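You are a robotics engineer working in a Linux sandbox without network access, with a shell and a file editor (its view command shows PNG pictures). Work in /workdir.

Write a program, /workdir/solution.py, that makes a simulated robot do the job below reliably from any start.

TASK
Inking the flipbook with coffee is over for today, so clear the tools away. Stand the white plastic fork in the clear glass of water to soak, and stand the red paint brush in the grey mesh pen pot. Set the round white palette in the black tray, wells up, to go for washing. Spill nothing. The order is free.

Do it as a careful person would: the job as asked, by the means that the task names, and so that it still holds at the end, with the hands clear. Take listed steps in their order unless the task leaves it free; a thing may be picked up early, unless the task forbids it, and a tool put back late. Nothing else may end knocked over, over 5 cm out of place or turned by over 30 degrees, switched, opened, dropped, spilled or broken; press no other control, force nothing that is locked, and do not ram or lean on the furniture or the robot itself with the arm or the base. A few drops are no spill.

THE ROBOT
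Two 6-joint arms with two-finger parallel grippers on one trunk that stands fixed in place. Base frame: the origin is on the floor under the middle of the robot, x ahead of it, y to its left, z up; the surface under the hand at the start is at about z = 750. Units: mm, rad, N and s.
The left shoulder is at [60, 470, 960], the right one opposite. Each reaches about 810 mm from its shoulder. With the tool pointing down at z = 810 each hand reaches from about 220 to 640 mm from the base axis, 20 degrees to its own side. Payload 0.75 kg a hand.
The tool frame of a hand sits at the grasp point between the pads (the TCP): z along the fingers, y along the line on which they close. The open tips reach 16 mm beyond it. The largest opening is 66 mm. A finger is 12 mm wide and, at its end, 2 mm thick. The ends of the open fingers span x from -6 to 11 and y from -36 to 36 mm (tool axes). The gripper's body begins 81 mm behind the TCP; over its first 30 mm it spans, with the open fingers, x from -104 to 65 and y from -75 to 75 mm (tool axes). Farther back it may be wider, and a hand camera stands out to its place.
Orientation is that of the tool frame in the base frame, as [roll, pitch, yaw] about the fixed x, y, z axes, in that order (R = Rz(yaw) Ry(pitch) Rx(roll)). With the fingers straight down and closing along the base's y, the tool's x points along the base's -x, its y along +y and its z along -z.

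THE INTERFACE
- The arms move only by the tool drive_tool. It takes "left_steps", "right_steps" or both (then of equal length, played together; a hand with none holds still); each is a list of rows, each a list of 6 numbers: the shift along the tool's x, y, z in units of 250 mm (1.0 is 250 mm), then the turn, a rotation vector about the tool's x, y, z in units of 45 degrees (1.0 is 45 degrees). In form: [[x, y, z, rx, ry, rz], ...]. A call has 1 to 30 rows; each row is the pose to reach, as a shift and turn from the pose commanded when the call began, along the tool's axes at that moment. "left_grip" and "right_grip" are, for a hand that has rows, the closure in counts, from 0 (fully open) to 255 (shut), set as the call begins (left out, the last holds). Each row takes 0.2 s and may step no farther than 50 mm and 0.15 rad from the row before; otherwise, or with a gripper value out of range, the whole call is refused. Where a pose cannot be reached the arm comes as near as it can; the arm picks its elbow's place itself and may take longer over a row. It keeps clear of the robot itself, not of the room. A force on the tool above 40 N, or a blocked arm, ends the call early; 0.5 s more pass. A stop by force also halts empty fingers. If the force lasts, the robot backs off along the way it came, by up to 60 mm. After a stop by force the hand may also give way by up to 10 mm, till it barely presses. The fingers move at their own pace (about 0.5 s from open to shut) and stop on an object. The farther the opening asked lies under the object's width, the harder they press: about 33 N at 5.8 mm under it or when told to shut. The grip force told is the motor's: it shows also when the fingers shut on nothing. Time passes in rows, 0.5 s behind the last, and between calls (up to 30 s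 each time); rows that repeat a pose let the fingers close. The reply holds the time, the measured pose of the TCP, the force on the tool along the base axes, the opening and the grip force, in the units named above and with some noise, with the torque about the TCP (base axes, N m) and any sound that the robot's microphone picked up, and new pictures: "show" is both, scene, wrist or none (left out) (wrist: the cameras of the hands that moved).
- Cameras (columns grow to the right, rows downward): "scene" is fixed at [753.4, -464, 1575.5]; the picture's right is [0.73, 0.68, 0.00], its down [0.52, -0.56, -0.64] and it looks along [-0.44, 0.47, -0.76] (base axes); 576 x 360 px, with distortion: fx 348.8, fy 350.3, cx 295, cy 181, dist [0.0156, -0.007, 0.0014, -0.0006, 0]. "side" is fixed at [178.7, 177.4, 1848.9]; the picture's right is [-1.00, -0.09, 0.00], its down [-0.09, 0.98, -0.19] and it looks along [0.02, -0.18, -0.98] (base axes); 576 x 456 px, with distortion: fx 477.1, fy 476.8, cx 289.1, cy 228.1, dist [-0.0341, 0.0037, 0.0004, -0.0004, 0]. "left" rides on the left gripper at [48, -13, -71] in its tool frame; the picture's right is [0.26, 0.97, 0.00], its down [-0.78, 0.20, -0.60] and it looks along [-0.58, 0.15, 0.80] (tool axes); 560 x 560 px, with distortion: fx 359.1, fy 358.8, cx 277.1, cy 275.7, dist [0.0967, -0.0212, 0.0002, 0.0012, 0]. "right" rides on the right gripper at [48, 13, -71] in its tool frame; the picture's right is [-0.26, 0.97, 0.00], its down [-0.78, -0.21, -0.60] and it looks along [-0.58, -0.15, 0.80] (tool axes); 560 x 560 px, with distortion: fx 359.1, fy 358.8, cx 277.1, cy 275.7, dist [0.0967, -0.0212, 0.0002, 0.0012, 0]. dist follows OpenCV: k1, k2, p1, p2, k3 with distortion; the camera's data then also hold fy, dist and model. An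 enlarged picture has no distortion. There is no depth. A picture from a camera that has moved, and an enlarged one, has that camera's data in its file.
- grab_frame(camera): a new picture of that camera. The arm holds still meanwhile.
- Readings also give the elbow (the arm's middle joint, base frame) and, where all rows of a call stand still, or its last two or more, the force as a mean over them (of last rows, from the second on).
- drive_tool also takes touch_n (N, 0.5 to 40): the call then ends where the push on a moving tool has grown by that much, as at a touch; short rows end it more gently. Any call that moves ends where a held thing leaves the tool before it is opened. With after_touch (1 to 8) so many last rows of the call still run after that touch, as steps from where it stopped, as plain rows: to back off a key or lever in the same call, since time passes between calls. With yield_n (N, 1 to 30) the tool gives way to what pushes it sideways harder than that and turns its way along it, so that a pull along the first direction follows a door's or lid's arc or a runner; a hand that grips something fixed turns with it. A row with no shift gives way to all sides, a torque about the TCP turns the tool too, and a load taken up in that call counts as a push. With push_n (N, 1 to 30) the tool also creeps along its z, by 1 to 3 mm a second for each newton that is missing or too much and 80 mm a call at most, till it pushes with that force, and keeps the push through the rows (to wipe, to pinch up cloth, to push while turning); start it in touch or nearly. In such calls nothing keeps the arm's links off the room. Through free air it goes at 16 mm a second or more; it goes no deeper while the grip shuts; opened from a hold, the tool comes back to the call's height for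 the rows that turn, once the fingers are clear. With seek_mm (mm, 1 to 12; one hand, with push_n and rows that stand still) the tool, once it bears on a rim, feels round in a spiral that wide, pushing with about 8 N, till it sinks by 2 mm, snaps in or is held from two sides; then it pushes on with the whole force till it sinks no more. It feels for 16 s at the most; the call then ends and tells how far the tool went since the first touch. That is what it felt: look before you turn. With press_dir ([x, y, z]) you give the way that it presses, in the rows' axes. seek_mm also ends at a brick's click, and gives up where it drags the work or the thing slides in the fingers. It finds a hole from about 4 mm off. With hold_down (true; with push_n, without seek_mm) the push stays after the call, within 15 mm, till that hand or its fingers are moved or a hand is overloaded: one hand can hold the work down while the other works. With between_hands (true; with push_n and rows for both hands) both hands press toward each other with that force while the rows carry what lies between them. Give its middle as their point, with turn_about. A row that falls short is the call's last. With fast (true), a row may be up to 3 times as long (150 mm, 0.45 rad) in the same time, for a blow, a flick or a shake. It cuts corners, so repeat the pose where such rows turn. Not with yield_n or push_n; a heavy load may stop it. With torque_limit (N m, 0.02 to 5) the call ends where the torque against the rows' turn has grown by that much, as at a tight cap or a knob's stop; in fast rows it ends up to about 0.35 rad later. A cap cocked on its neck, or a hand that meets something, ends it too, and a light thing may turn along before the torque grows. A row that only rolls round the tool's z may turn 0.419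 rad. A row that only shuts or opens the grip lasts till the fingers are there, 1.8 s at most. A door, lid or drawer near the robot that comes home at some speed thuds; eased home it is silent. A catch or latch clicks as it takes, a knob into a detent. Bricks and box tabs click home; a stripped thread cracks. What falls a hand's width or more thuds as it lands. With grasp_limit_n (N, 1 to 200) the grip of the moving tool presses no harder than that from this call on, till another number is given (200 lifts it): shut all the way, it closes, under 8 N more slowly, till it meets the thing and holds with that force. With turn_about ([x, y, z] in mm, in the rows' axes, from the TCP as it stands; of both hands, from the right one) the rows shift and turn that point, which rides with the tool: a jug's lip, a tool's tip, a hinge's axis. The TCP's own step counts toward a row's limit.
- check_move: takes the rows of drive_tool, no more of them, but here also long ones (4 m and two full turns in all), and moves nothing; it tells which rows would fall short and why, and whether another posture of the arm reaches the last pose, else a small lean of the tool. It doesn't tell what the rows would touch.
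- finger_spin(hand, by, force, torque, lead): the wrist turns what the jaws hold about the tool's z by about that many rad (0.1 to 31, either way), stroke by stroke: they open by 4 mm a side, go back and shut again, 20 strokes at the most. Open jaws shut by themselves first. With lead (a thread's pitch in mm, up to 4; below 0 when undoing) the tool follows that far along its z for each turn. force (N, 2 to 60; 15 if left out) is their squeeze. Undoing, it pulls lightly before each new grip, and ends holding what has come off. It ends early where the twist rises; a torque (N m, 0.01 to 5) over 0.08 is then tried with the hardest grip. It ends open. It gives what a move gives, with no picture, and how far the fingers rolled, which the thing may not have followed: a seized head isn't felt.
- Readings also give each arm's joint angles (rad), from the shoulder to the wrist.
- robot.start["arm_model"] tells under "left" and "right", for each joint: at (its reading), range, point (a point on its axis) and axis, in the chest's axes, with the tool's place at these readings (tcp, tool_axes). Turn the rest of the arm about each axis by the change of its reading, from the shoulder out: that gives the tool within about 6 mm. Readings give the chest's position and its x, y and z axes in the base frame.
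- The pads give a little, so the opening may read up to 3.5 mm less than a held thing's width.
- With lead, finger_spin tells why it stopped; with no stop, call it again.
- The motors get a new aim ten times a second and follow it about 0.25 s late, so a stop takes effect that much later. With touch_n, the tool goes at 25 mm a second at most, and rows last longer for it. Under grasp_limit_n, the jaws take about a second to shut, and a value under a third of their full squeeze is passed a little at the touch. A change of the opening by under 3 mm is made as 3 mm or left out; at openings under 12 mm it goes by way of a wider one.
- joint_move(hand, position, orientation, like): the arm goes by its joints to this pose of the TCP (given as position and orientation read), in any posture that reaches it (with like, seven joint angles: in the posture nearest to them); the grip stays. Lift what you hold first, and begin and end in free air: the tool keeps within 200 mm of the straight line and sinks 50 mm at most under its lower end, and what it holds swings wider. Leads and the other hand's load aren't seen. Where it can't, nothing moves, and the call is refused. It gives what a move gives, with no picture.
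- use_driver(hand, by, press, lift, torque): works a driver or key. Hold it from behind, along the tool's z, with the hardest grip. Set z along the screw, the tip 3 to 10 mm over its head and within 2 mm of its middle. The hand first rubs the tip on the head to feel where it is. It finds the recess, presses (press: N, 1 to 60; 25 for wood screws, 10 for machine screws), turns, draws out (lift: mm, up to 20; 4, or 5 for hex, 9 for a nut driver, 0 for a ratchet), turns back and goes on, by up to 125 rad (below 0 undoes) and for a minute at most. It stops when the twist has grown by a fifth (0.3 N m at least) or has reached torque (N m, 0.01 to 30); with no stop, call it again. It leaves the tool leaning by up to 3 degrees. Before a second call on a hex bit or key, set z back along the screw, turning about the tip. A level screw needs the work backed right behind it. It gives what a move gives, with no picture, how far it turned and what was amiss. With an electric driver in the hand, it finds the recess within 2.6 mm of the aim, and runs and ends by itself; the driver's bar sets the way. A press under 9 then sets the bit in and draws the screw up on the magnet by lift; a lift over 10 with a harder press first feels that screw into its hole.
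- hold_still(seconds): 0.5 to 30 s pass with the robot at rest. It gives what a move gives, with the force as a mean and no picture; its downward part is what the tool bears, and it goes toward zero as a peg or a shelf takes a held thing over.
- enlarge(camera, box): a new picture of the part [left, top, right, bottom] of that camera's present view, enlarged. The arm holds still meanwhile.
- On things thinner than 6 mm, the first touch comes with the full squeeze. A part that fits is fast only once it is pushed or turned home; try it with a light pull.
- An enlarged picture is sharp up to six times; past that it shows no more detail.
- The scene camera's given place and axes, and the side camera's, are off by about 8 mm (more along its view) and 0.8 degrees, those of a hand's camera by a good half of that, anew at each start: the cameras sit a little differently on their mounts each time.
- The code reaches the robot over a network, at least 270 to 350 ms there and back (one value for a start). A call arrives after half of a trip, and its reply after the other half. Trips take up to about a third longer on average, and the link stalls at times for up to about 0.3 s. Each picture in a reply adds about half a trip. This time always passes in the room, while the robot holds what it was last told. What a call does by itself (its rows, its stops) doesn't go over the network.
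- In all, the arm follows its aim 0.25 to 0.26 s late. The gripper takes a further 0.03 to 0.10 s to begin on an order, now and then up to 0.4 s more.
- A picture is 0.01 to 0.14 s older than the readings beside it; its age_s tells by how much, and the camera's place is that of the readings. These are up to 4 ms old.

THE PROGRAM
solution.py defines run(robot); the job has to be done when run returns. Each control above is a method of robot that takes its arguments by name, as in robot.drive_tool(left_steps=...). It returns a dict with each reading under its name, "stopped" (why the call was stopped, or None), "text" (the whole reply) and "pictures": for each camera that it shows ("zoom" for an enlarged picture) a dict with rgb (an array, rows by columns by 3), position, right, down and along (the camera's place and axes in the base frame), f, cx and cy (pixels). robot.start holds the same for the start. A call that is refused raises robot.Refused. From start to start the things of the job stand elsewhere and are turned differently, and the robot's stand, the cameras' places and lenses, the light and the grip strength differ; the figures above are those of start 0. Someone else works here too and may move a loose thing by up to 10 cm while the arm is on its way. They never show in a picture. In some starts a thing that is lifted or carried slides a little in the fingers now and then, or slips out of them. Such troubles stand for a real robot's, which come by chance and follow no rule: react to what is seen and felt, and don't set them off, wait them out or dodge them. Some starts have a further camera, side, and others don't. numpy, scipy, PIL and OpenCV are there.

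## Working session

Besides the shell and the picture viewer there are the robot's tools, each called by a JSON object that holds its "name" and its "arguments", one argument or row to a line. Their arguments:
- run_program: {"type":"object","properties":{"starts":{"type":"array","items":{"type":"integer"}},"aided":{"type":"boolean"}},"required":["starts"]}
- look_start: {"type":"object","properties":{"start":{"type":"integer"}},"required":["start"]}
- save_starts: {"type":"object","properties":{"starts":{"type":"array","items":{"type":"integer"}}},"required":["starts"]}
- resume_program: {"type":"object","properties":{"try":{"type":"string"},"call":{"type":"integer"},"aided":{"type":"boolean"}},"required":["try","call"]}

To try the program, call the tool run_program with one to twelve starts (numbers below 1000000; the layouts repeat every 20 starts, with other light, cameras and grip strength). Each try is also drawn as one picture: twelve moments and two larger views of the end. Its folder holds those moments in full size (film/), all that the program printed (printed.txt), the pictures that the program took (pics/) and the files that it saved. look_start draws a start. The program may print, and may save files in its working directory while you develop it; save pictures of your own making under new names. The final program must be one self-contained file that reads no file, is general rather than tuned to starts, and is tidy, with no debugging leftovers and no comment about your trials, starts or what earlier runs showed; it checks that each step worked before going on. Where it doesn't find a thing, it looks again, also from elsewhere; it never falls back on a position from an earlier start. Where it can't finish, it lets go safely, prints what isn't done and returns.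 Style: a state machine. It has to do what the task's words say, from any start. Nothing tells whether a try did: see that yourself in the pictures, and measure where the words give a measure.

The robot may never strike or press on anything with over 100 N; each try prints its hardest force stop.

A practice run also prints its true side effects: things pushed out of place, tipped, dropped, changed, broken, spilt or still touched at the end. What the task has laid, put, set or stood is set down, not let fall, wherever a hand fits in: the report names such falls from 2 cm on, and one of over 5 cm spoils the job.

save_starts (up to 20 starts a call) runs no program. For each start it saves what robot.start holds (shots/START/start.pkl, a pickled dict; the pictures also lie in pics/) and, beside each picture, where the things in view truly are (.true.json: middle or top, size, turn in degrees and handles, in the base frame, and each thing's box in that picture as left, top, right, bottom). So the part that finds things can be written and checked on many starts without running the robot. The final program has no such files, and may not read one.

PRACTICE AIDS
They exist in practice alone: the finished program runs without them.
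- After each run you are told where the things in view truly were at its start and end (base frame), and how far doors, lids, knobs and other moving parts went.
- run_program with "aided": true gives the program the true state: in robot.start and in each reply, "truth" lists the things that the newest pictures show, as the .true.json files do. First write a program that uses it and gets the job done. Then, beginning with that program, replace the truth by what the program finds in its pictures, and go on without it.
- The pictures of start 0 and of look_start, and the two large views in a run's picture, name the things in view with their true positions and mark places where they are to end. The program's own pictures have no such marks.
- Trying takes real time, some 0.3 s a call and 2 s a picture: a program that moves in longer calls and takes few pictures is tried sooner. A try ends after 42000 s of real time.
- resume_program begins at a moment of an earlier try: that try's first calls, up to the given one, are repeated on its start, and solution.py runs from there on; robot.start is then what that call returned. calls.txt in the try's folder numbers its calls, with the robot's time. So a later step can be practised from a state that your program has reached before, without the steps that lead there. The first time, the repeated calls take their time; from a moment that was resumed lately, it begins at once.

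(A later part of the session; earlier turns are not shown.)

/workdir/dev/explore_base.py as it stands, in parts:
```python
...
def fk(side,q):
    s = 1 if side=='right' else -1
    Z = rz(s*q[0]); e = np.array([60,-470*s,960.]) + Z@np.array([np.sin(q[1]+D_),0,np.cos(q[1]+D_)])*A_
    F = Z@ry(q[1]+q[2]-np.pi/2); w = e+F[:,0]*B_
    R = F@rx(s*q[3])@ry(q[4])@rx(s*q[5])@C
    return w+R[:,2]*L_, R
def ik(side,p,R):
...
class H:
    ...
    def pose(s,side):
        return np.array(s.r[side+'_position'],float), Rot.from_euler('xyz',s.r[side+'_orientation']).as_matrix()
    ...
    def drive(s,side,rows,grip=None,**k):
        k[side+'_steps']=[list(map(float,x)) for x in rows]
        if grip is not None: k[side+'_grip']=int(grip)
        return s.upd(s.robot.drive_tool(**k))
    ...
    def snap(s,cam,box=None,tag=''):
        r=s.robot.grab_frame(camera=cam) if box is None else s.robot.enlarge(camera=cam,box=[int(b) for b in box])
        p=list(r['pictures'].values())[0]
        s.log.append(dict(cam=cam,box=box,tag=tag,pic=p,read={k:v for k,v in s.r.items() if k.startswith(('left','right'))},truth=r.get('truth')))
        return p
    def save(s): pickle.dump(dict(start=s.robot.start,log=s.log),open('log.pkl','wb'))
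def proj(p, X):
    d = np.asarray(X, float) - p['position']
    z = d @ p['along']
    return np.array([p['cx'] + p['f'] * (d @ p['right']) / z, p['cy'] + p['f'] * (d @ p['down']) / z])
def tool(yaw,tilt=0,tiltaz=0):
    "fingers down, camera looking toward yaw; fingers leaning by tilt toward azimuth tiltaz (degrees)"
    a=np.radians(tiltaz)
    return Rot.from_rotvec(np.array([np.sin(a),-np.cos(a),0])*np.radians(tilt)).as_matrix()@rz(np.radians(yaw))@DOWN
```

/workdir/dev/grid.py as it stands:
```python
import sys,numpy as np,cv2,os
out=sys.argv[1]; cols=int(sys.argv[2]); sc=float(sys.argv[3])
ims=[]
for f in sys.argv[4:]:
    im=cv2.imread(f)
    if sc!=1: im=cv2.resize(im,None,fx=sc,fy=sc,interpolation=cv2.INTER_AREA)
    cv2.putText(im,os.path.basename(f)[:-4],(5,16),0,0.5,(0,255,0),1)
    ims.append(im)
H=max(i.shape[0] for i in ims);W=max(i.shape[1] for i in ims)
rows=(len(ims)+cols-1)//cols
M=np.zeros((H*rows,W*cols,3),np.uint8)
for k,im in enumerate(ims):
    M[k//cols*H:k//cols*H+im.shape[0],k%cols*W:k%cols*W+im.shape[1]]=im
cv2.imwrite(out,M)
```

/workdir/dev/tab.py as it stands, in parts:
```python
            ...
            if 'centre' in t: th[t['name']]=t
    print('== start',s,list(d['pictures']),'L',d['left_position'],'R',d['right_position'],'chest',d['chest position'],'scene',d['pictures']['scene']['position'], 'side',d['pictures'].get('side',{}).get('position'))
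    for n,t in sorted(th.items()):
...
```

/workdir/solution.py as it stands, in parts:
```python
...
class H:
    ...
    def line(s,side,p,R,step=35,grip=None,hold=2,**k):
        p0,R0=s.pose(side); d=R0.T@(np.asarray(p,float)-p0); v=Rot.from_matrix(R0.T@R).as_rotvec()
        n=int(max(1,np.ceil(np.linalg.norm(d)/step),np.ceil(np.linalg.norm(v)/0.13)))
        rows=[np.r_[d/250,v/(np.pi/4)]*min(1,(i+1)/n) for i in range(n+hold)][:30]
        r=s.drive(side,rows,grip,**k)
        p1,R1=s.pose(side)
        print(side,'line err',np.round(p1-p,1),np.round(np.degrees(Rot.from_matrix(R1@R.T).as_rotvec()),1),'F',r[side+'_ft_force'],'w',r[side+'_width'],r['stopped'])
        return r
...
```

```bash
cd /workdir
cat > dev/explore2.py <<'E'
class G(H):
    "tracks the commanded pose"
    def __init__(s,robot,E):
        super().__init__(robot); s.cmd={k:s.pose(k) for k in('left','right')}; s.E=E
    def true(s,side):
        p,R=s.pose(side); w,d=s.E[side]; return p+d,Rot.from_rotvec(np.radians(w)).as_matrix()@R
    def toread(s,side,p,R):
        w,d=s.E[side]; return np.array(p,float)-d,Rot.from_rotvec(np.radians(w)).as_matrix().T@R
    def send(s,side,path,grip=None,tag='',**k):
        for i in range(0,len(path),30):
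            pc,Rc=s.cmd[side]; ch=path[i:i+30]
            rows=[np.r_[Rc.T@(a-pc)/250,Rot.from_matrix(Rc.T@b).as_rotvec()/(np.pi/4)] for a,b in ch]
            r=s.drive(side,rows,grip,**k); s.cmd[side]=ch[-1]
            if r['stopped']: s.cmd[side]=s.pose(side); break
        p1,R1=s.pose(side)
        print(tag,'t',r['time'],'true',np.round(s.true(side)[0],1),'lag',np.round(p1-ch[-1][0],1),np.round(np.degrees(Rot.from_matrix(R1@ch[-1][1].T).as_rotvec()),1),'F',r[side+'_ft_force'],'w',r[side+'_width'],r[side+'_grip_force'],r['stopped'] or '',r.get('sound',''))
        return r
    def go(s,side,p,R,grip=None,tag='go'):
        p,R=s.toread(side,p,R); q1=ik(side,p,R); q0=ik(side,*s.cmd[side])
        n=int(np.ceil(max(np.abs(q1-q0).sum()/0.13,np.abs(q1-q0)[:3].sum()*600/40,1)))
        path=[fk(side,q0+(q1-q0)*(i+1)/n) for i in range(n)]
        return s.send(side,path+path[-1:],grip,tag)
    def by(s,side,d,step=10,grip=None,tag='by',hold=1,**k):
        pc,Rc=s.cmd[side]; d=np.array(d,float); n=int(max(1,np.ceil(np.linalg.norm(d)/step)))
        return s.send(side,[(pc+d*min(1,(i+1)/n),Rc) for i in range(n+hold)],grip,tag,**k)
    def to(s,side,p,**k): return s.by(side,np.array(p)-s.true(side)[0],**k)
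    def zoom(s,cam,X,h=48):
        p=s.robot.start['pictures'][cam];u=proj(p,X)
        return s.snap(cam,[max(0,u[0]-h),max(0,u[1]-h),min(575,u[0]+h),min(p['rgb'].shape[0]-1,u[1]+h)])
E
cat dev/explore_base.py dev/explore2.py - > solution.py <<'E'

def run(robot):
    h=G(robot,{'right':([-3.3,-.6,3.8],np.array([4,-3,0.])),'left':([0,0,0],np.zeros(3))})
    h.go('left',[300,450,1050],tool(0))
    S='right'
    R=tool(40,20,40)
    c=np.array([553,-57.,0]); u=np.array([np.cos(np.radians(40)),np.sin(np.radians(40)),0])
    for rad in(-110,-10,-43,-60,-30):
        p=c+u*rad
        h.go(S,p+[0,0,850],R,grip=255)
        h.to(S,p+[0,0,810]-R[:,2]*[16,16,0]); h.to(S,p+[0,0,795]-R[:,2]*[16,16,0],step=5)
        r=h.by(S,[0,0,-50],step=2,touch_n=4,tag='touch %d'%rad)
        if rad==-110: print(r['text'])
        h.by(S,[0,0,0],tag='still')
        h.zoom('scene',p+[0,0,770])
        if rad==-110:
            for i in range(4): h.by(S,[0,0,-3],tag='press')
            for i in range(10): h.by(S,[0,0,3],tag='back')
        h.by(S,[0,0,50],tag='up')
    h.save()
E
```

```text
(no output)
```

{"name": "run_program", "arguments": {
  "starts": [4],
  "aided": true
}}

```text
start 4: the program ran to its end; ended at 93 s after 51 calls; force stops 0; side effects: none; picture: runs/005_start4/film.png
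truly, at the start (base frame, mm): stained plastic fork middle [430.0, -126.0, 756.0], turned -90.0 degrees; rinsing glass middle [327.0, -38.0, 796.0], turned 36.0 degrees; paint palette middle [553.0, -57.0, 757.0], turned -77.0 degrees; card tray top [370.0, 210.0, 754.0], turned -90.0 degrees; paint brush middle [470.0, -263.0, 753.0], turned -90.0 degrees; pen pot middle [261.0, -216.0, 799.0], turned 118.0 degrees; card tray middle [370.0, 210.0, 782.0], turned -90.0 degrees; small coffee jug middle [560.0, -260.0, 790.0], turned -65.0 degrees; paper napkin middle [470.0, -400.0, 750.0], its own corners [[393.0, -350.0, 750.0], [420.0, -477.0, 750.0], [547.0, -450.0, 751.0], [520.0, -323.0, 751.0]], 100% lying open; finished card middle [606.0, 187.0, 750.0], its own corners [[557.0, 263.0, 750.0], [558.0, 111.0, 750.0], [655.0, 111.0, 750.0], [653.0, 264.0, 750.0]], 100% lying open
truly, at the end (base frame, mm): stained plastic fork middle [430.0, -126.0, 756.0], turned -90.0 degrees; rinsing glass middle [327.0, -38.0, 796.0], turned 36.0 degrees; paint palette middle [550.0, -60.0, 757.0], turned -77.0 degrees; card tray top [370.0, 210.0, 754.0], turned -90.0 degrees; paint brush middle [470.0, -263.0, 753.0], turned -90.0 degrees; pen pot middle [261.0, -216.0, 799.0], turned 118.0 degrees; small coffee jug middle [560.0, -260.0, 790.0], turned -65.0 degrees; pencil sketch card middle [736.0, 58.0, 750.0], its own corners [[684.0, 131.0, 750.0], [692.0, -21.0, 750.0], [788.0, -16.0, 750.0], [780.0, 136.0, 750.0]], 100% lying open; finished card middle [606.0, 187.0, 750.0], its own corners [[557.0, 263.0, 750.0], [558.0, 111.0, 750.0], [655.0, 111.0, 750.0], [653.0, 264.0, 750.0]], 100% lying open; pencil middle [350.0, 562.0, 754.0], turned -90.0 degrees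; card tray middle [370.0, 210.0, 782.0], turned -90.0 degrees; paper napkin middle [470.0, -400.0, 750.0], its own corners [[393.0, -350.0, 750.0], [420.0, -477.0, 750.0], [547.0, -450.0, 751.0], [520.0, -323.0, 751.0]], 100% lying open; half-inked card middle [520.0, 450.0, 759.0], its own corners [[472.0, 526.0, 759.0], [472.0, 374.0, 759.0], [568.0, 374.0, 759.0], [568.0, 526.0, 759.0]], 100% lying open; light pad middle [525.0, 470.0, 754.0], turned -90.0 degrees; pencil sketch card middle [722.0, 225.0, 750.0], its own corners [[677.0, 303.0, 750.0], [671.0, 150.0, 750.0], [768.0, 147.0, 750.0], [773.0, 299.0, 750.0]], 100% lying open; eraser middle [470.0, 640.0, 755.0], turned -20.0 degrees
truly, parts that move: light pad power key slides from 0 (shut) to 2 (open) mm: -0 at the start, -0 to -0 on the way, -0 at the end; key lamp switch turns from -8 (shut) to 8 (open) degrees: 8 at the start, 8 to 8 on the way, 8 at the end
9.5] lag [ -3.9  -2.8 -19.3] [-0.9  1.2  0.1] F [-4.3, -2.6, -8.8] w 0.0 20.6  
go t 58.8 true [519.3 -86.5 837.2] lag [ -0.8  -1.9 -12.8] [-0.6  0.8  0. ] F [20.1, 16.9, -3.7] w 0.0 20.7  
by t 60.5 true [518.8 -86.4 826.5] lag [ 2.2 -0.1  3.7] [ 0.6 -0.5 -0.1] F [9.1, 8.3, 2.2] w 0.0 20.6  
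by t 62.9 true [517.5 -84.8 804.7] lag [ 3.8  3.3 13.4] [ 1.1 -1.  -0.1] F [4.7, 2.9, 5.8] w 0.0 20.6  
touch -43 t 64.8 true [516.5 -86.1 795.8] lag [ 2.8  2.  54.5] [ 0.8 -0.8 -0.1] F [-9.5, -7.8, -1.3] w 0.0 20.7 stopped in row 6 (right hand): the force on the tool changed by as much as was asked; the commanded pose now lies on the row's line, as far along as the tool got 
still t 66.1 true [516.7 -85.9 796.1] lag [0.2 0.2 0.3] [0. 0. 0.] F [-8.3, -6.4, -1.5] w 0.0 20.7  
up t 68.6 true [513.6 -87.8 830.8] lag [ -2.9  -1.7 -15. ] [-1.1  1.2 -0.1] F [-0.5, -0.9, -8.2] w 0.0 20.9  
go t 70.0 true [506.2 -94.7 838.7] lag [ -0.8   0.9 -11.3] [-0.5  0.7 -0.1] F [18.4, 14.0, -4.8] w 0.0 20.9  
by t 71.7 true [506.1 -95.6 827.6] lag [2.4 4.4 6.3] [ 0.6 -0.7 -0.1] F [7.4, 5.7, 2.9] w 0.0 20.7  
by t 74.1 true [504.5 -99.  800.8] lag [ 4.1  4.4 12.1] [ 0.9 -1.1 -0.1] F [1.2, 1.6, 4.7] w 0.0 20.3  
touch -60 t 76.3 true [505.  -99.2 792.1] lag [ 4.6  4.2 53.4] [ 0.8 -1.1 -0.1] F [-2.3, -2.3, -1.3] w 0.0 21.1 stopped in row 7 (right hand): the force on the tool changed by as much as was asked; the commanded pose now lies on the row's line, as far along as the tool got 
still t 77.5 true [505.  -99.1 792.2] lag [0.  0.1 0.1] [0. 0. 0.] F [-1.2, -1.6, -1.6] w 0.0 20.8  
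up t 80.1 true [ 500.8 -102.9  825.6] lag [ -4.2  -3.7 -16.5] [-1.2  1.4 -0.1] F [-1.6, -2.8, -8.3] w 0.0 21.1  
go t 82.3 true [529.9 -77.4 855.9] lag [-0.1 -1.1  5.9] [ 0.5 -0.7 -0.2] F [-18.7, -15.5, -0.5] w 0.0 20.8  
by t 84.4 true [528.7 -76.7 816.5] lag [ 2.8  2.  12.4] [ 0.7 -0.9 -0.2] F [5.1, 2.8, 4.9] w 0.0 19.8  
by t 86.4 true [526.  -78.8 794.7] lag [ 2.9  3.  12.1] [ 0.7 -0.9 -0.2] F [4.2, 4.7, 5.8] w 0.0 20.4  
touch -30 t 89.0 true [526.7 -78.2 785.1] lag [ 3.6  3.6 52.5] [ 0.8 -1.2 -0.2] F [-6.3, -5.1, -0.5] w 0.0 20.3 stopped in row 9 (right hand): the force on the tool changed by as much as was asked; the commanded pose now lies on the row's line, as far along as the tool got 
still t 90.2 true [526.6 -78.3 785.2] lag [-0.1 -0.1  0.1] [-0.1  0.1  0.1] F [-5.8, -5.2, -0.5] w 0.0 20.8  
up t 92.8 true [522.3 -82.7 815.7] lag [ -4.4  -4.5 -19.4] [-1.4  1.6  0. ] F [-1.5, -2.1, -9.2] w 0.0 20.6
```

```bash
cd /workdir; cut -c1-200 runs/005_start4/printed.txt | grep -v '^left_\|^chest' | head -52
```

```text
go t 11.0 true [ 300.6  450.6 1047.4] lag [ 0.6  0.6 -2.6] [-0.9  0.9 -0.2] F [12.9, -2.5, 5.6] w 66.0 0.1  
go t 15.6 true [ 472.3 -128.3  855.4] lag [ 3.6 -0.6  5.4] [ 0.4 -0.3  0.1] F [1.5, 2.0, 5.3] w 0.0 20.5  
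by t 17.6 true [ 463.9 -129.8  810. ] lag [2.9 0.8 5.4] [ 0.4 -0.3 -0. ] F [4.9, 2.3, 5.0] w 0.0 20.8  
by t 19.5 true [ 463.6 -129.6  794.8] lag [2.  2.5 5.2] [ 0.3 -0.4  0. ] F [3.4, 3.0, 5.0] w 0.0 20.6  
touch -110 t 21.9 true [ 463.7 -130.9  782. ] lag [ 2.1  1.2 42.4] [ 0.2 -0.3  0.1] F [1.3, 1.1, -1.8] w 0.0 20.4 stopped in row 8 (right hand): the force on the tool changed by as much as was asked; 
time: 21.9
right_position: [459.7, -127.9, 782.0]
right_orientation: [3.087, 0.382, -2.527]
right_ft_force: [1.3, 1.1, -1.8]
right_ft_torque: [0.12, -0.08, -0.05]
right_width: 0.0
right_grip_force: 20.4
right_joint angles: [0.7, 0.637, 0.0, 1.656, 0.049, 0.464, 0.035]
right_elbow: [232.9, -324.1, 1166.0]
right joints allow a turn about the tool's z of: [2.967, -2.967]
stopped in row 8 (right hand): the force on the tool changed by as much as was asked; the commanded pose now lies on the row's line, as far along as the tool got
still t 23.2 true [ 463.7 -130.9  782. ] lag [0. 0. 0.] [-0.  0.  0.] F [1.3, 0.7, -2.0] w 0.0 20.4  
press t 24.9 true [ 463.9 -130.6  782.1] lag [0.2 0.3 3.1] [ 0.1 -0.1  0. ] F [4.0, 2.0, 2.3] w 0.0 20.9  
press t 26.1 true [ 464.6 -130.2  782.3] lag [0.9 0.7 6.3] [ 0.2 -0.3  0. ] F [6.2, 4.7, 2.7] w 0.0 20.4  
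press t 27.3 true [ 464.9 -129.6  780.6] lag [1.2 1.3 7.6] [ 0.4 -0.5  0. ] F [-1.4, -1.5, 4.8] w 0.0 20.6  
press t 28.6 true [ 465.4 -129.3  778.3] lag [1.7 1.6 8.3] [ 0.4 -0.6 -0. ] F [0.2, -0.7, 5.8] w 0.0 20.2  
back t 29.8 true [ 465.3 -129.4  778. ] lag [1.6 1.5 5. ] [ 0.4 -0.6 -0. ] F [-0.7, -1.6, 2.9] w 0.0 20.7  
back t 31.0 true [ 464.3 -130.2  777.6] lag [0.6 0.7 1.6] [ 0.2 -0.3 -0.1] F [0.8, -0.5, -0.5] w 0.0 21.1  
back t 32.3 true [ 463.6 -130.8  777. ] lag [-0.1  0.1 -2. ] [-0.1 -0.1 -0. ] F [2.1, 2.8, -2.0] w 0.0 21.1  
back t 33.5 true [ 462.1 -132.   776.6] lag [-1.6 -1.1 -5.4] [-0.4  0.3  0.1] F [0.6, -0.6, -4.0] w 0.0 20.3  
back t 34.8 true [ 461.3 -132.7  776.5] lag [-2.4 -1.8 -8.5] [-0.6  0.6  0.1] F [4.2, 2.3, -6.7] w 0.0 20.6  
back t 36.0 true [ 460.3 -133.3  776.2] lag [ -3.4  -2.4 -11.8] [-0.8  0.9 -0. ] F [3.2, 2.5, -8.5] w 0.0 20.6  
back t 37.2 true [ 460.4 -133.4  778.6] lag [ -3.3  -2.5 -12.4] [-0.8  0.9 -0. ] F [7.4, 4.7, -9.6] w 0.0 20.4  
back t 38.5 true [ 460.3 -133.4  782.3] lag [ -3.4  -2.5 -11.7] [-0.8  0.9 -0. ] F [5.9, 4.5, -8.6] w 0.0 20.3  
back t 39.7 true [ 460.  -133.2  784.8] lag [ -3.7  -2.3 -12.2] [-0.8  0.9 -0. ] F [5.2, 4.6, -9.8] w 0.0 20.9  
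back t 41.0 true [ 459.  -134.   786.9] lag [ -4.7  -3.1 -13.1] [-0.9  1.2 -0. ] F [1.2, 1.0, -9.3] w 0.0 20.8  
up t 43.0 true [ 457.8 -134.3  835.3] lag [ -5.9  -3.4 -14.7] [-1.2  1.3  0. ] F [-2.3, -1.8, -9.1] w 0.0 20.6  
go t 47.2 true [542.2 -62.6 855.8] lag [-3.1  0.8  5.8] [ 0.3 -0.2  0.2] F [-22.3, -17.7, -0.5] w 0.0 20.1  
by t 49.3 true [544.5 -65.1 815.1] lag [ 0.2  2.7 10.9] [ 0.5 -0.6 -0. ] F [5.0, 5.4, 5.0] w 0.0 20.6  
by t 51.3 true [542.2 -67.  794. ] lag [1.3 2.6 9.9] [ 0.5 -0.6 -0. ] F [4.5, 4.3, 4.9] w 0.0 20.8  
touch -10 t 53.0 true [541.6 -68.  788.8] lag [ 0.7  1.6 54.7] [ 0.2 -0.3  0. ] F [-10.6, -9.7, -0.6] w 0.0 20.2 stopped in row 4 (right hand): the force on the tool changed by as much as was asked; t
still t 54.2 true [541.7 -67.8 789.1] lag [0.1 0.2 0.3] [0. 0. 0.] F [-9.6, -8.0, -1.0] w 0.0 20.2  
up t 56.8 true [537.7 -70.8 819.5] lag [ -3.9  -2.8 -19.3] [-0.9  1.2  0.1] F [-4.3, -2.6, -8.8] w 0.0 20.6  
go t 58.8 true [519.3 -86.5 837.2] lag [ -0.8  -1.9 -12.8] [-0.6  0.8  0. ] F [20.1, 16.9, -3.7] w 0.0 20.7  
by t 60.5 true [518.8 -86.4 826.5] lag [ 2.2 -0.1  3.7] [ 0.6 -0.5 -0.1] F [9.1, 8.3, 2.2] w 0.0 20.6  
by t 62.9 true [517.5 -84.8 804.7] lag [ 3.8  3.3 13.4] [ 1.1 -1.  -0.1] F [4.7, 2.9, 5.8] w 0.0 20.6  
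touch -43 t 64.8 true [516.5 -86.1 795.8] lag [ 2.8  2.  54.5] [ 0.8 -0.8 -0.1] F [-9.5, -7.8, -1.3] w 0.0 20.7 stopped in row 6 (right hand): the force on the tool changed by as much as was asked; th
still t 66.1 true [516.7 -85.9 796.1] lag [0.2 0.2 0.3] [0. 0. 0.] F [-8.3, -6.4, -1.5] w 0.0 20.7  
up t 68.6 true [513.6 -87.8 830.8] lag [ -2.9  -1.7 -15. ] [-1.1  1.2 -0.1] F [-0.5, -0.9, -8.2] w 0.0 20.9  
go t 70.0 true [506.2 -94.7 838.7] lag [ -0.8   0.9 -11.3] [-0.5  0.7 -0.1] F [18.4, 14.0, -4.8] w 0.0 20.9  
by t 71.7 true [506.1 -95.6 827.6] lag [2.4 4.4 6.3] [ 0.6 -0.7 -0.1] F [7.4, 5.7, 2.9] w 0.0 20.7  
by t 74.1 true [504.5 -99.  800.8] lag [ 4.1  4.4 12.1] [ 0.9 -1.1 -0.1] F [1.2, 1.6, 4.7] w 0.0 20.3  
touch -60 t 76.3 true [505.  -99.2 792.1] lag [ 4.6  4.2 53.4] [ 0.8 -1.1 -0.1] F [-2.3, -2.3, -1.3] w 0.0 21.1 stopped in row 7 (right hand): the force on the tool changed by as much as was asked; th
still t 77.5 true [505.  -99.1 792.2] lag [0.  0.1 0.1] [0. 0. 0.] F [-1.2, -1.6, -1.6] w 0.0 20.8  
up t 80.1 true [ 500.8 -102.9  825.6] lag [ -4.2  -3.7 -16.5] [-1.2  1.4 -0.1] F [-1.6, -2.8, -8.3] w 0.0 21.1  
go t 82.3 true [529.9 -77.4 855.9] lag [-0.1 -1.1  5.9] [ 0.5 -0.7 -0.2] F [-18.7, -15.5, -0.5] w 0.0 20.8  
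by t 84.4 true [528.7 -76.7 816.5] lag [ 2.8  2.  12.4] [ 0.7 -0.9 -0.2] F [5.1, 2.8, 4.9] w 0.0 19.8  
```

```bash
cd /workdir; cat dev/explore_base.py dev/explore2.py - > solution.py <<'E'

def run(robot):
    h=G(robot,{'right':([0,0,0],np.zeros(3)),'left':([0,0,0],np.zeros(3))})
    rng=np.random.default_rng(1); rec=[]
    for S,sg in(('right',1),('left',-1)):
        O='left' if S=='right' else 'right'
        h.go(O,[300,450*sg,1050],tool(0))
        for p,R in(([400,-300*sg,930],tool(0)),([450,-100*sg,930],tool(90*sg,20,60*sg)),([560,-50*sg,930],tool(40*sg,30,40*sg)),([330,-50*sg,950],tool(-90*sg,45,90*sg))):
            h.go(S,p,R)
            q=ik(S,*h.cmd[S]); q0=q.copy()
            for k in range(16):
                sgn=np.array([1,1,-1,1,1,1])*(1 if (k//4)%2==0 else -1)*(1 if k<8 else np.array([1,1,-1,1,-1,1]))
                dq=sgn*np.array([.02,.02,.02,.03,.03,.03]); q1=q+dq
                path=[fk(S,q+dq*(i+1)/3) for i in range(3)]
                h.send(S,path+path[-1:]); q=q1
                rec.append((S,q,h.q(S),sgn,h.r[S+'_ft_force'],ik(S,*h.pose(S))))
    pickle.dump(rec,open('rec.pkl','wb'))
E
```

```text
(no output)
```

{"name": "run_program", "arguments": {
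  "starts": [24]
}}

```text
start 24: the program ran to its end; ended at 280 s after 142 calls; force stops 0; side effects: none; picture: runs/006_start24/film.png
truly, at the start (base frame, mm): stained plastic fork middle [430.0, -126.0, 756.0], turned -90.0 degrees; rinsing glass middle [327.0, -38.0, 796.0], turned 36.0 degrees; paint palette middle [553.0, -57.0, 757.0], turned -77.0 degrees; card tray top [370.0, 210.0, 754.0], turned -90.0 degrees; paint brush middle [470.0, -263.0, 753.0], turned -90.0 degrees; pen pot middle [261.0, -216.0, 799.0], turned 118.0 degrees; card tray middle [370.0, 210.0, 782.0], turned -90.0 degrees; small coffee jug middle [560.0, -260.0, 790.0], turned -65.0 degrees; paper napkin middle [470.0, -400.0, 750.0], its own corners [[393.0, -350.0, 750.0], [420.0, -477.0, 750.0], [547.0, -450.0, 751.0], [520.0, -323.0, 751.0]], 100% lying open; finished card middle [606.0, 187.0, 750.0], its own corners [[557.0, 263.0, 750.0], [558.0, 111.0, 750.0], [655.0, 111.0, 750.0], [653.0, 264.0, 750.0]], 100% lying open
truly, at the end (base frame, mm): stained plastic fork middle [430.0, -126.0, 756.0], turned -90.0 degrees; rinsing glass middle [327.0, -38.0, 796.0], turned 36.0 degrees; paint palette middle [553.0, -57.0, 757.0], turned -77.0 degrees; card tray top [370.0, 210.0, 754.0], turned -90.0 degrees; paint brush middle [470.0, -263.0, 753.0], turned -90.0 degrees; pen pot middle [261.0, -216.0, 799.0], turned 118.0 degrees; card tray middle [370.0, 210.0, 782.0], turned -90.0 degrees; paper napkin middle [470.0, -400.0, 750.0], its own corners [[393.0, -350.0, 750.0], [420.0, -477.0, 750.0], [547.0, -450.0, 751.0], [520.0, -323.0, 751.0]], 100% lying open; finished card middle [606.0, 187.0, 750.0], its own corners [[557.0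, 263.0, 750.0], [558.0, 111.0, 750.0], [655.0, 111.0, 750.0], [653.0, 264.0, 750.0]], 100% lying open; wrapped pack of cards middle [560.0, -540.0, 762.0], turned -10.0 degrees; small coffee jug middle [560.0, -260.0, 790.0], turned -65.0 degrees; pencil sketch card middle [736.0, 58.0, 750.0], its own corners [[684.0, 131.0, 750.0], [692.0, -21.0, 750.0], [788.0, -16.0, 750.0], [780.0, 136.0, 750.0]], 100% lying open
truly, parts that move: light pad power key slides from 0 (shut) to 2 (open) mm: -0 at the start, -0 to -0 on the way, -0 at the end; desk fan speed dial turns from 0 (shut) to 120 (open) degrees: 0 at the start, 0 to 0 on the way, 0 at the end; desk fan vanes turns from 0 (shut) to 180 (open) degrees: 0 at the start, 0 to 0 on the way, 0 at the end; key lamp switch turns from -8 (shut) to 8 (open) degrees: 8 at the start, 8 to 8 on the way, 8 at the end
[2.1 2.  6.1] [ 0.  -0.  -0.1] F [-4.5, 4.8, 2.3] w 66.1 0.1  
 t 235.9 true [526.1  10.8 887.2] lag [ 2.2 -0.5 10.7] [-0.4 -0.4  0.1] F [3.1, -1.5, 5.8] w 66.1 0.0  
 t 237.6 true [5.127e+02 6.000e-01 8.692e+02] lag [ 1.8  0.4 10.2] [-0.6 -0.7 -0.3] F [3.2, -2.0, 5.9] w 66.1 0.1  
 t 239.3 true [518.8  12.5 867. ] lag [-5.1  1.2 -9.5] [0.2 1.3 0.2] F [-9.6, 8.6, -4.3] w 66.1 0.1  
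 t 240.9 true [532.2  24.2 876.2] lag [ -4.3   0.8 -18. ] [0.7 1.7 0.1] F [-4.0, 3.4, -6.3] w 66.1 0.1  
 t 242.6 true [544.5  37.4 889.3] lag [ -4.1   1.1 -22.7] [0.9 2.  0.3] F [16.6, -15.4, -2.8] w 66.1 0.1  
 t 244.3 true [556.1  50.7 907.4] lag [ -3.9   0.7 -22.6] [ 0.9  1.9 -0.1] F [13.1, -11.8, -4.2] w 66.1 0.0  
go t 253.4 true [330.8  50.3 940.4] lag [ 0.8  0.3 -9.6] [ 0.6  0.6 -0. ] F [7.8, -8.8, -6.1] w 66.1 0.0  
 t 255.1 true [318.9  41.5 944.7] lag [ 0.1  2.7 -4.8] [ 0.3 -0.1  0.3] F [-6.3, 4.2, -3.5] w 66.1 0.1  
 t 256.8 true [306.   29.7 954.4] lag [-1.3  1.7  5.1] [-0.4 -0.5  0.1] F [-7.5, 8.9, 1.4] w 66.1 0.1  
 t 258.4 true [294.9  20.7 954.7] lag [-0.6  3.3  5.4] [-0.3 -0.8  0. ] F [-9.4, 10.8, 1.7] w 66.1 0.1  
 t 260.1 true [282.5   9.4 953.8] lag [-1.   2.2  4.1] [-0.3 -0.9 -0.2] F [-9.0, 10.6, 1.7] w 66.1 0.0  
 t 261.9 true [293.9  16.7 947.8] lag [-1.6 -0.7 -1.5] [-0.1  0.3 -0.2] F [4.5, -5.6, -1.5] w 66.1 0.0  
 t 263.5 true [305.6  27.  940. ] lag [-1.7 -1.  -9.3] [ 0.5  1.2 -0.2] F [11.9, -13.1, -4.5] w 66.1 0.1  
 t 265.2 true [316.8  38.2 941.6] lag [-2.  -0.6 -7.9] [ 0.6  1.  -0.1] F [11.1, -11.7, -4.2] w 66.1 0.0  
 t 266.9 true [328.8  48.8 941.1] lag [-1.2 -1.2 -8.9] [ 0.6  1.1 -0.1] F [10.8, -11.7, -3.6] w 66.1 0.0  
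 t 268.5 true [323.4  45.1 936.9] lag [ 0.7 -0.9  0.8] [-0.1 -0.1 -0. ] F [7.4, -5.5, 1.2] w 66.1 0.1  
 t 270.2 true [316.2  42.3 931.2] lag [ 1.  -0.6  9.1] [-0.9 -1.  -0. ] F [0.9, 0.0, 5.6] w 66.1 0.0  
 t 271.9 true [309.   39.6 917.9] lag [ 1.4 -0.9  9.9] [-0.7 -0.9 -0.2] F [2.6, -0.4, 6.4] w 66.1 0.1  
 t 273.6 true [301.4  38.  903.4] lag [ 1.6 -0.9  9.7] [-0.9 -0.9 -0.3] F [1.6, -0.7, 7.2] w 66.1 0.1  
 t 275.2 true [304.4  42.2 903.4] lag [-3.2  1.7 -4.6] [ 0.4  0.3 -0.1] F [-4.2, 2.6, -3.8] w 66.1 0.0  
 t 276.9 true [311.7  44.1 909. ] lag [ -3.5   1.2 -13.1] [0.9 1.1 0.2] F [-1.0, -1.7, -8.2] w 66.1 0.0  
 t 278.6 true [320.2  47.5 923.1] lag [ -2.5   1.5 -13. ] [ 0.8  1.4 -0. ] F [-0.2, -1.8, -9.1] w 66.1 0.1  
 t 280.3 true [328.1  50.4 938.6] lag [ -1.9   0.4 -11.4] [1.1 1.  0.1] F [-1.3, -1.9, -9.1] w 66.1 0.0
```

```bash
cd /workdir; python3 -c "
import pickle,numpy as np
np.set_printoptions(linewidth=200,suppress=True)
rec=pickle.load(open('runs/006_start24/rec.pkl','rb'))
for i,(S,q,m,s,F,m2) in enumerate(rec):
    if i%16==0: print(S,np.round(q,2))
    if i%4 in(1,3) : print('  ',''.join('+' if a>0 else '-' for a in s),np.round((q-m)*1000).astype(int),np.round((q-m2)*1000).astype(int)[:3] if i%16==15 else '')
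"
```

```text
right [0.48 0.17 1.8  0.03 1.2  0.49]
   ++-+++ [ 1 10 -9  1  5  6] 
   ++-+++ [ 1 12 -8  3  6  5] 
   --+--- [ -2 -21  10  -8  -5  -3] 
   --+--- [  0 -23  10  -3  -4  -4] 
   ++++-+ [ 5 10 11 -1 -8  6] 
   ++++-+ [ 5 12  8  0 -5 12] 
   ----+- [ -4 -19  -8  -3   0  -8] 
   ----+- [  1 -26   1 -10  -6   1] [  2 -26  -1]
right [ 0.74  0.47  1.39  0.17  0.98 -0.88]
   ++-+++ [ 1  9 -7  9  2 -3] 
   ++-+++ [ 4  7 -6  6  0  5] 
   --+--- [ -1 -30   6  -1  -5   2] 
   --+--- [ -5 -33  12   5 -12  -7] 
   ++++-+ [ 2  7  9 11 -6  0] 
   ++++-+ [ 2  9  5 12 -7 -1] 
   ----+- [ -1 -30 -10   2   1  -1] 
   ----+- [ -3 -35   2   3  -5  -4] [ -3 -35   1]
right [0.72 0.81 0.86 0.03 0.99 0.03]
   ++-+++ [-1  2  1  9 -8 -4] 
   ++-+++ [  1  -1   8  12 -12  -3] 
   --+--- [ -1 -38   9  -3  -8   3] 
   --+--- [ -1 -40   8  -2  -3   1] 
   ++++-+ [ 1 -1  9  8 -7 -2] 
   ++++-+ [  4   0  21   7 -16   6] 
   ----+- [ -3 -38  13   4 -16  -4] 
   ----+- [ -3 -47  15   0 -15  -1] [ -2 -48  16]
right [0.82 0.25 1.83 0.96 0.69 1.76]
   ++-+++ [-2 11 -9 13  9 -5] 
   ++-+++ [  1  11 -11  17   8  -7] 
   --+--- [ -2 -29   8   2   0   3] 
   --+--- [  0 -27   6  -5  -4  11] 
   ++++-+ [ 0 13  5 14  1 -5] 
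   ++++-+ [ 3  7 10 13 -4 -8] 
   ----+- [ -2 -26  -6  14   4 -12] 
   ----+- [ -5 -20  -9   8   5  -8] [ -5 -20 -10]
left [0.48 0.17 1.8  0.03 1.2  0.49]
   ++-+++ [  7  17 -11  -8   7  14] 
   ++-+++ [ 5 17 -6 -9 -1  8] 
   --+--- [  1 -16  -2 -15   0   2] 
   --+--- [  3 -17   1 -17  -1   7] 
   ++++-+ [  3  17   2 -10  -5  11] 
   ++++-+ [ 3 19  1 -9 -2 12] 
   ----+- [  1 -19 -10 -17   2   4] 
   ----+- [  0 -14 -17 -17   8   5] [ -1 -14 -17]
left [ 0.74  0.47  1.39  0.17  0.98 -0.88]
   ++-+++ [  2  16 -14   1   9   2] 
   ++-+++ [  6  21 -19  -2   8  15] 
   --+--- [ -1 -19  -3  -8   1  -1] 
   --+--- [ -1 -26   2  -4  -2  -2] 
   ++++-+ [ 1 14  5  6 -6  2] 
   ++++-+ [  2  17   7   5 -13   1] 
   ----+- [  1 -21  -3  -6  -4   4] 
   ----+- [ -3 -22 -17  -9   9  -4] [ -2 -22 -17]
left [0.72 0.81 0.86 0.03 0.99 0.03]
   ++-+++ [ 4 11 -1 -3 -4  9] 
   ++-+++ [  4  16 -11  -2   0   6] 
   --+--- [  1 -22  13  -8  -9   2] 
   --+--- [  3 -36  11 -17 -10   8] 
   ++++-+ [  4   4  13  -1 -18   5] 
   ++++-+ [ 4 18 -1 -2 -1  9] 
   ----+- [ -1 -22  -8 -12   0   0] 
   ----+- [ -1 -24 -19 -10   8   4] [  0 -24 -19]
left [0.82 0.25 1.83 0.96 0.69 1.76]
   ++-+++ [  0  18 -11  -1   5   3] 
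   ++-+++ [ -2  18 -11   3   8   9] 
   --+--- [ -2 -20   0 -14  -3   9] 
   --+--- [ -2 -20   1  -9   0   3] 
   ++++-+ [ 0 18 -1 -7  2 12] 
   ++++-+ [ 3 18  3 -4 -2 13] 
   ----+- [ -5 -20 -11 -12   8   7] 
   ----+- [ -4 -19  -4   3   3  -8] [ -3 -20  -4]
```

```bash
cd /workdir
cat > src/10_arm.py <<'E'
import cv2
import numpy as np
from scipy.optimize import least_squares
from scipy.spatial.transform import Rotation

TABLE = 750.0
UP = np.array([0.0, 0.0, 1.0])
SIDES = ("left", "right")


# ---------------------------------------------------------------- geometry

def turn(vector):
    """Rotation matrix (or matrices) of a rotation vector."""
    return Rotation.from_rotvec(vector).as_matrix()


def about(axis, angle):
    """Rotation about base axis 0, 1 or 2; the angle may be an array."""
    return turn(np.multiply.outer(angle, np.eye(3)[axis]))


def turn_vector(matrix):
    return Rotation.from_matrix(matrix).as_rotvec()


def heading(angle):
    return np.stack([np.cos(angle), np.sin(angle), np.zeros_like(angle)], -1)


def unit(vector):
    return vector / np.linalg.norm(vector, axis=-1, keepdims=True)


def hand_axes(yaw, pitch=0.0, roll=0.0):
    """Tool axes with the camera facing `yaw` and the fingers swung from the vertical toward it by `pitch`."""
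    return about(2, yaw) @ about(1, -pitch) @ about(0, roll) @ np.diag([-1.0, 1.0, -1.0])


# ---------------------------------------------------------------- the arms

class Kinematics:
    """Closed-form kinematics of one arm, sized from the robot's own model."""

    FLANGE = np.array([[0.0, 0.0, 1.0], [0.0, 1.0, 0.0], [-1.0, 0.0, 0.0]])
    REACH = 580.0

    def __init__(self, start, side):
        model = start["arm_model"][side]
        points = np.array(model["point"])
        upper = points[3] - points[1]
        self.sign = 1.0 if side == "right" else -1.0
        self.shoulder = points[1] + start["chest position"]
        self.upper = np.linalg.norm(upper)
        self.fore = np.linalg.norm(points[5] - points[3])
        self.hand = np.linalg.norm(model["tcp"] - points[5])
        self.crook = np.arctan2(upper @ heading(self.sign * model["at"][0]), upper[2]) - model["at"][1]
        self.low, self.high = np.delete(model["range"], 2, 0).T + [[0.15], [-0.15]]
        self.low[3:5], self.high[3] = (-2.2, 0.3), 2.2

    def links(self, q):
        """Elbow, wrist, TCP and tool axes for joint angles q."""
        q = np.moveaxis(np.asarray(q), -1, 0)
        waist = about(2, self.sign * q[0])
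        elbow = self.shoulder + self.upper * (waist @ about(1, q[1] + self.crook))[..., 2]
        forearm = waist @ about(1, q[1] + q[2] - np.pi / 2)
        wrist = elbow + self.fore * forearm[..., 0]
        axes = forearm @ about(0, self.sign * q[3]) @ about(1, q[4]) @ about(0, self.sign * q[5]) @ self.FLANGE
        return elbow, wrist, wrist + self.hand * axes[..., 2], axes

    def pose(self, q):
        return self.links(q)[2:]

    def solve(self, place, axes):
        """Joint angles for a pose (or poses), and by how many rad they keep inside their limits."""
        wrist = place - self.hand * axes[..., 2] - self.shoulder
        axes = np.broadcast_to(axes, wrist.shape + (3,))
        span = np.linalg.norm(wrist, axis=-1)
        a, b, c = self.upper, self.fore, np.clip(span, 100.0, self.upper + self.fore - 1.0)
        waist = np.arctan2(wrist[..., 1], wrist[..., 0])
        shoulder = (np.arctan2(np.hypot(wrist[..., 0], wrist[..., 1]), wrist[..., 2])
                    - np.arccos((a * a + c * c - b * b) / (2 * a * c)) - self.crook)
        elbow = np.arccos((c * c - a * a - b * b) / (2 * a * b)) + self.crook
        forearm = about(2, waist) @ about(1, shoulder + elbow - np.pi / 2)
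        m = np.swapaxes(forearm, -1, -2) @ axes @ self.FLANGE.T
        q = np.stack([self.sign * waist, shoulder, elbow,
                      self.sign * np.arctan2(m[..., 1, 0], -m[..., 2, 0]),
                      np.arccos(np.clip(m[..., 0, 0], -1, 1)),
                      self.sign * np.arctan2(m[..., 0, 1], m[..., 0, 2])], -1)
        room = np.minimum(q - self.low, self.high - q).min(-1)
        return q, np.minimum(room, (self.REACH - span) / 100.0)


class Arm:
    """One arm. It leads each joint by its friction and sag, and corrects for the error of its readings."""

    FRICTION = np.array([0.002, 0.018, 0.007, 0.003, 0.003, 0.003])
    OPENING = 66.0

    def __init__(self, robot, side):
        self.robot, self.side = robot, side
        self.kin = Kinematics(robot.start, side)
        self.skew = np.zeros(3)
        self.sag = np.zeros(6)
        self.way = np.zeros(6)
        self.read(robot.start)
        self.aim = self.read_pose

    def read(self, reply):
        self.reply = reply
        self.read_pose = (np.array(reply[self.side + "_position"], float),
                          Rotation.from_euler("xyz", reply[self.side + "_orientation"]).as_matrix())
        self.q = self.kin.solve(*self.read_pose)[0]
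        self.width = reply[self.side + "_width"]

    @property
    def place(self):
        return self.read_pose[0]

    @property
    def axes(self):
        return turn(self.skew) @ self.read_pose[1]

    def solve(self, place, axes):
        return self.kin.solve(place, turn(-self.skew) @ axes)

    def send(self, poses, **options):
        """Command these poses, one a row. Returns why the robot stopped, or None."""
        for first in range(0, len(poses), 30):
            part = poses[first:first + 30]
            place, axes = self.aim
            rows = [np.r_[axes.T @ (p - place) / 250.0, turn_vector(axes.T @ r) / (np.pi / 4)].tolist()
                    for p, r in part]
            reply = self.robot.drive_tool(**{self.side + "_steps": rows}, **options)
            self.read(reply)
            self.aim = part[-1]
            if reply["stopped"]:
                self.aim, self.way = self.read_pose, np.zeros(6)
                return reply["stopped"]
        return None

    def follow(self, path, free=True):
        """Go through these joint angles. In free air the lag that is left tells the sag."""
        poses, last, moved = [], self.q, np.zeros(6)
        for q in path:
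            way = np.where(np.abs(q - last) > 3e-4, np.sign(q - last), self.way)
            moved = np.where(way == self.way, moved, 0.0) + np.abs(q - last)
            self.way, last = way, q
            poses += self.rows_to(poses[-1] if poses else self.aim, self.kin.pose(q + self.sag + way * self.FRICTION))
        stopped = self.send(poses + poses[-1:])
        if free and not stopped:
            self.sag = np.clip(self.sag + path[-1] - self.q, -0.04, 0.04)
        return stopped

    @staticmethod
    def rows_to(start, end, step=45.0, swing=0.14):
        """Poses along the straight way from start to end, no farther apart than step and swing."""
        shift, spin = end[0] - start[0], turn_vector(end[1] @ start[1].T)
        count = int(max(np.linalg.norm(shift) / step, np.linalg.norm(spin) / swing)) + 1
        return [(start[0] + shift * k / count, turn(spin * k / count) @ start[1]) for k in range(1, count + 1)]

    def glide(self, place, axes=None, step=15.0, free=True):
        """Go along a straight line."""
        poses = self.rows_to((self.place, self.axes), (place, self.axes if axes is None else axes), step, 0.08)
        return self.follow([self.solve(*pose)[0] for pose in poses], free)

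    def settle(self, place, axes, within=2.0, step=15.0):
        """Go along a straight line and trim what is left of the error."""
        for _ in range(4):
            stopped = self.glide(place, axes, step)
            if stopped or np.linalg.norm(self.place - place) < within:
                return stopped
        return None

    def swing(self, q, pace=0.11):
        """Go by the joints, easing in and out."""
        travel = np.abs(q - self.q)
        count = int(1.4 * max(np.linalg.norm(travel) / pace, np.linalg.norm(travel[:3]) * 2.0 / pace)) + 1
        shares = (1 - np.cos(np.linspace(0, np.pi, count + 1)[1:])) / 2
        return self.follow([self.q + (q - self.q) * share for share in shares])

    def grip(self, opening, force=200):
        counts = int(round(np.clip(255 * (1 - opening / self.OPENING), 0, 255)))
        return self.send([self.aim] * 3, **{self.side + "_grip": counts, "grasp_limit_n": force})
E
cat > dev/xtools.py <<'E'

import pickle
np.set_printoptions(precision=1,suppress=True,linewidth=200)
class X:
    def __init__(s,robot,E={}):
        s.robot=robot; s.arm={k:Arm(robot,k) for k in SIDES}; s.log=[]; s.off={k:np.zeros(3) for k in SIDES}
        for k,(w,d) in E.items(): s.arm[k].skew=np.radians(w); s.off[k]=np.array(d,float)
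    def say(s,a,tag,goal=None):
        r=a.reply
        print(tag,'t',r['time'],a.place+s.off[a.side],'' if goal is None else a.place+s.off[a.side]-goal,'F',np.array(r[a.side+'_ft_force']),'w',a.width,r[a.side+'_grip_force'],(r['stopped'] or '')[:90],r.get('sound',''))
    def go(s,a,p,R):
        q,room=a.solve(np.array(p,float)-s.off[a.side],R); assert room>-0.12,(room,q); a.swing(q); s.say(a,'go',p)
    def snap(s,cam,box=None):
        r=s.robot.grab_frame(camera=cam) if box is None else s.robot.enlarge(camera=cam,box=[int(b) for b in box])
        p=list(r['pictures'].values())[0]
        s.log.append(dict(cam=cam,box=box,pic=p,read={k:v for a in s.arm.values() for k,v in a.reply.items() if k.startswith(a.side)},truth=r.get('truth')))
        return r
    def zoom(s,cam,X,h=48):
        p=s.robot.start['pictures'][cam];d=np.asarray(X,float)-p['position'];z=d@p['along']
        u=np.array([p['cx']+p['f']*(d@p['right'])/z,p['cy']+p['f']*(d@p['down'])/z])
        return s.snap(cam,[max(0,u[0]-h),max(0,u[1]-h),min(575,u[0]+h),min(p['rgb'].shape[0]-1,u[1]+h)])
    def thing(s,r,name):
        for t in r['truth']:
            if t['name']==name and 'centre' in t: return t
    def save(s): pickle.dump(dict(start=s.robot.start,log=s.log),open('log.pkl','wb'))
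E
cat src/10_arm.py dev/xtools.py - > solution.py <<'E'

def run(robot):
    x=X(robot,{'right':([-3.3,-.6,3.8],[4,-3,0.])})
    L,a=x.arm['left'],x.arm['right']; off=x.off['right']
    x.go(L,[260,470,1080],hand_axes(0.))
    rad=np.radians
    a.grip(0)
    c=np.array([553,-57.,0])
    # well 0 direction unknown: probe along two rays 18 degrees apart
    for az,r in((220,110),(220,10),(220,30),(220,43),(220,61),(238,61),(238,75)):
        R=hand_axes(rad(40),rad(15))
        p=c+heading(rad(az))*r-R[:,2]*[16,16,0]
        x.go(a,p+[0,0,830],R)
        a.settle(p+[0,0,795]-off,R); x.say(a,'over %d %d'%(az,r),p+[0,0,795])
        a.glide(p+[0,0,756]-off,R,step=4,free=False); x.say(a,'  down',p+[0,0,756])
        t=x.thing(x.zoom('scene',p+[0,0,770]),'paint palette'); print('   ',t['centre'],t['tilt'],t['yaw'])
        a.glide(p+[0,0,830]-off,R); x.say(a,'  up',p+[0,0,830])
    x.save()
E
```

```text
(no output)
```

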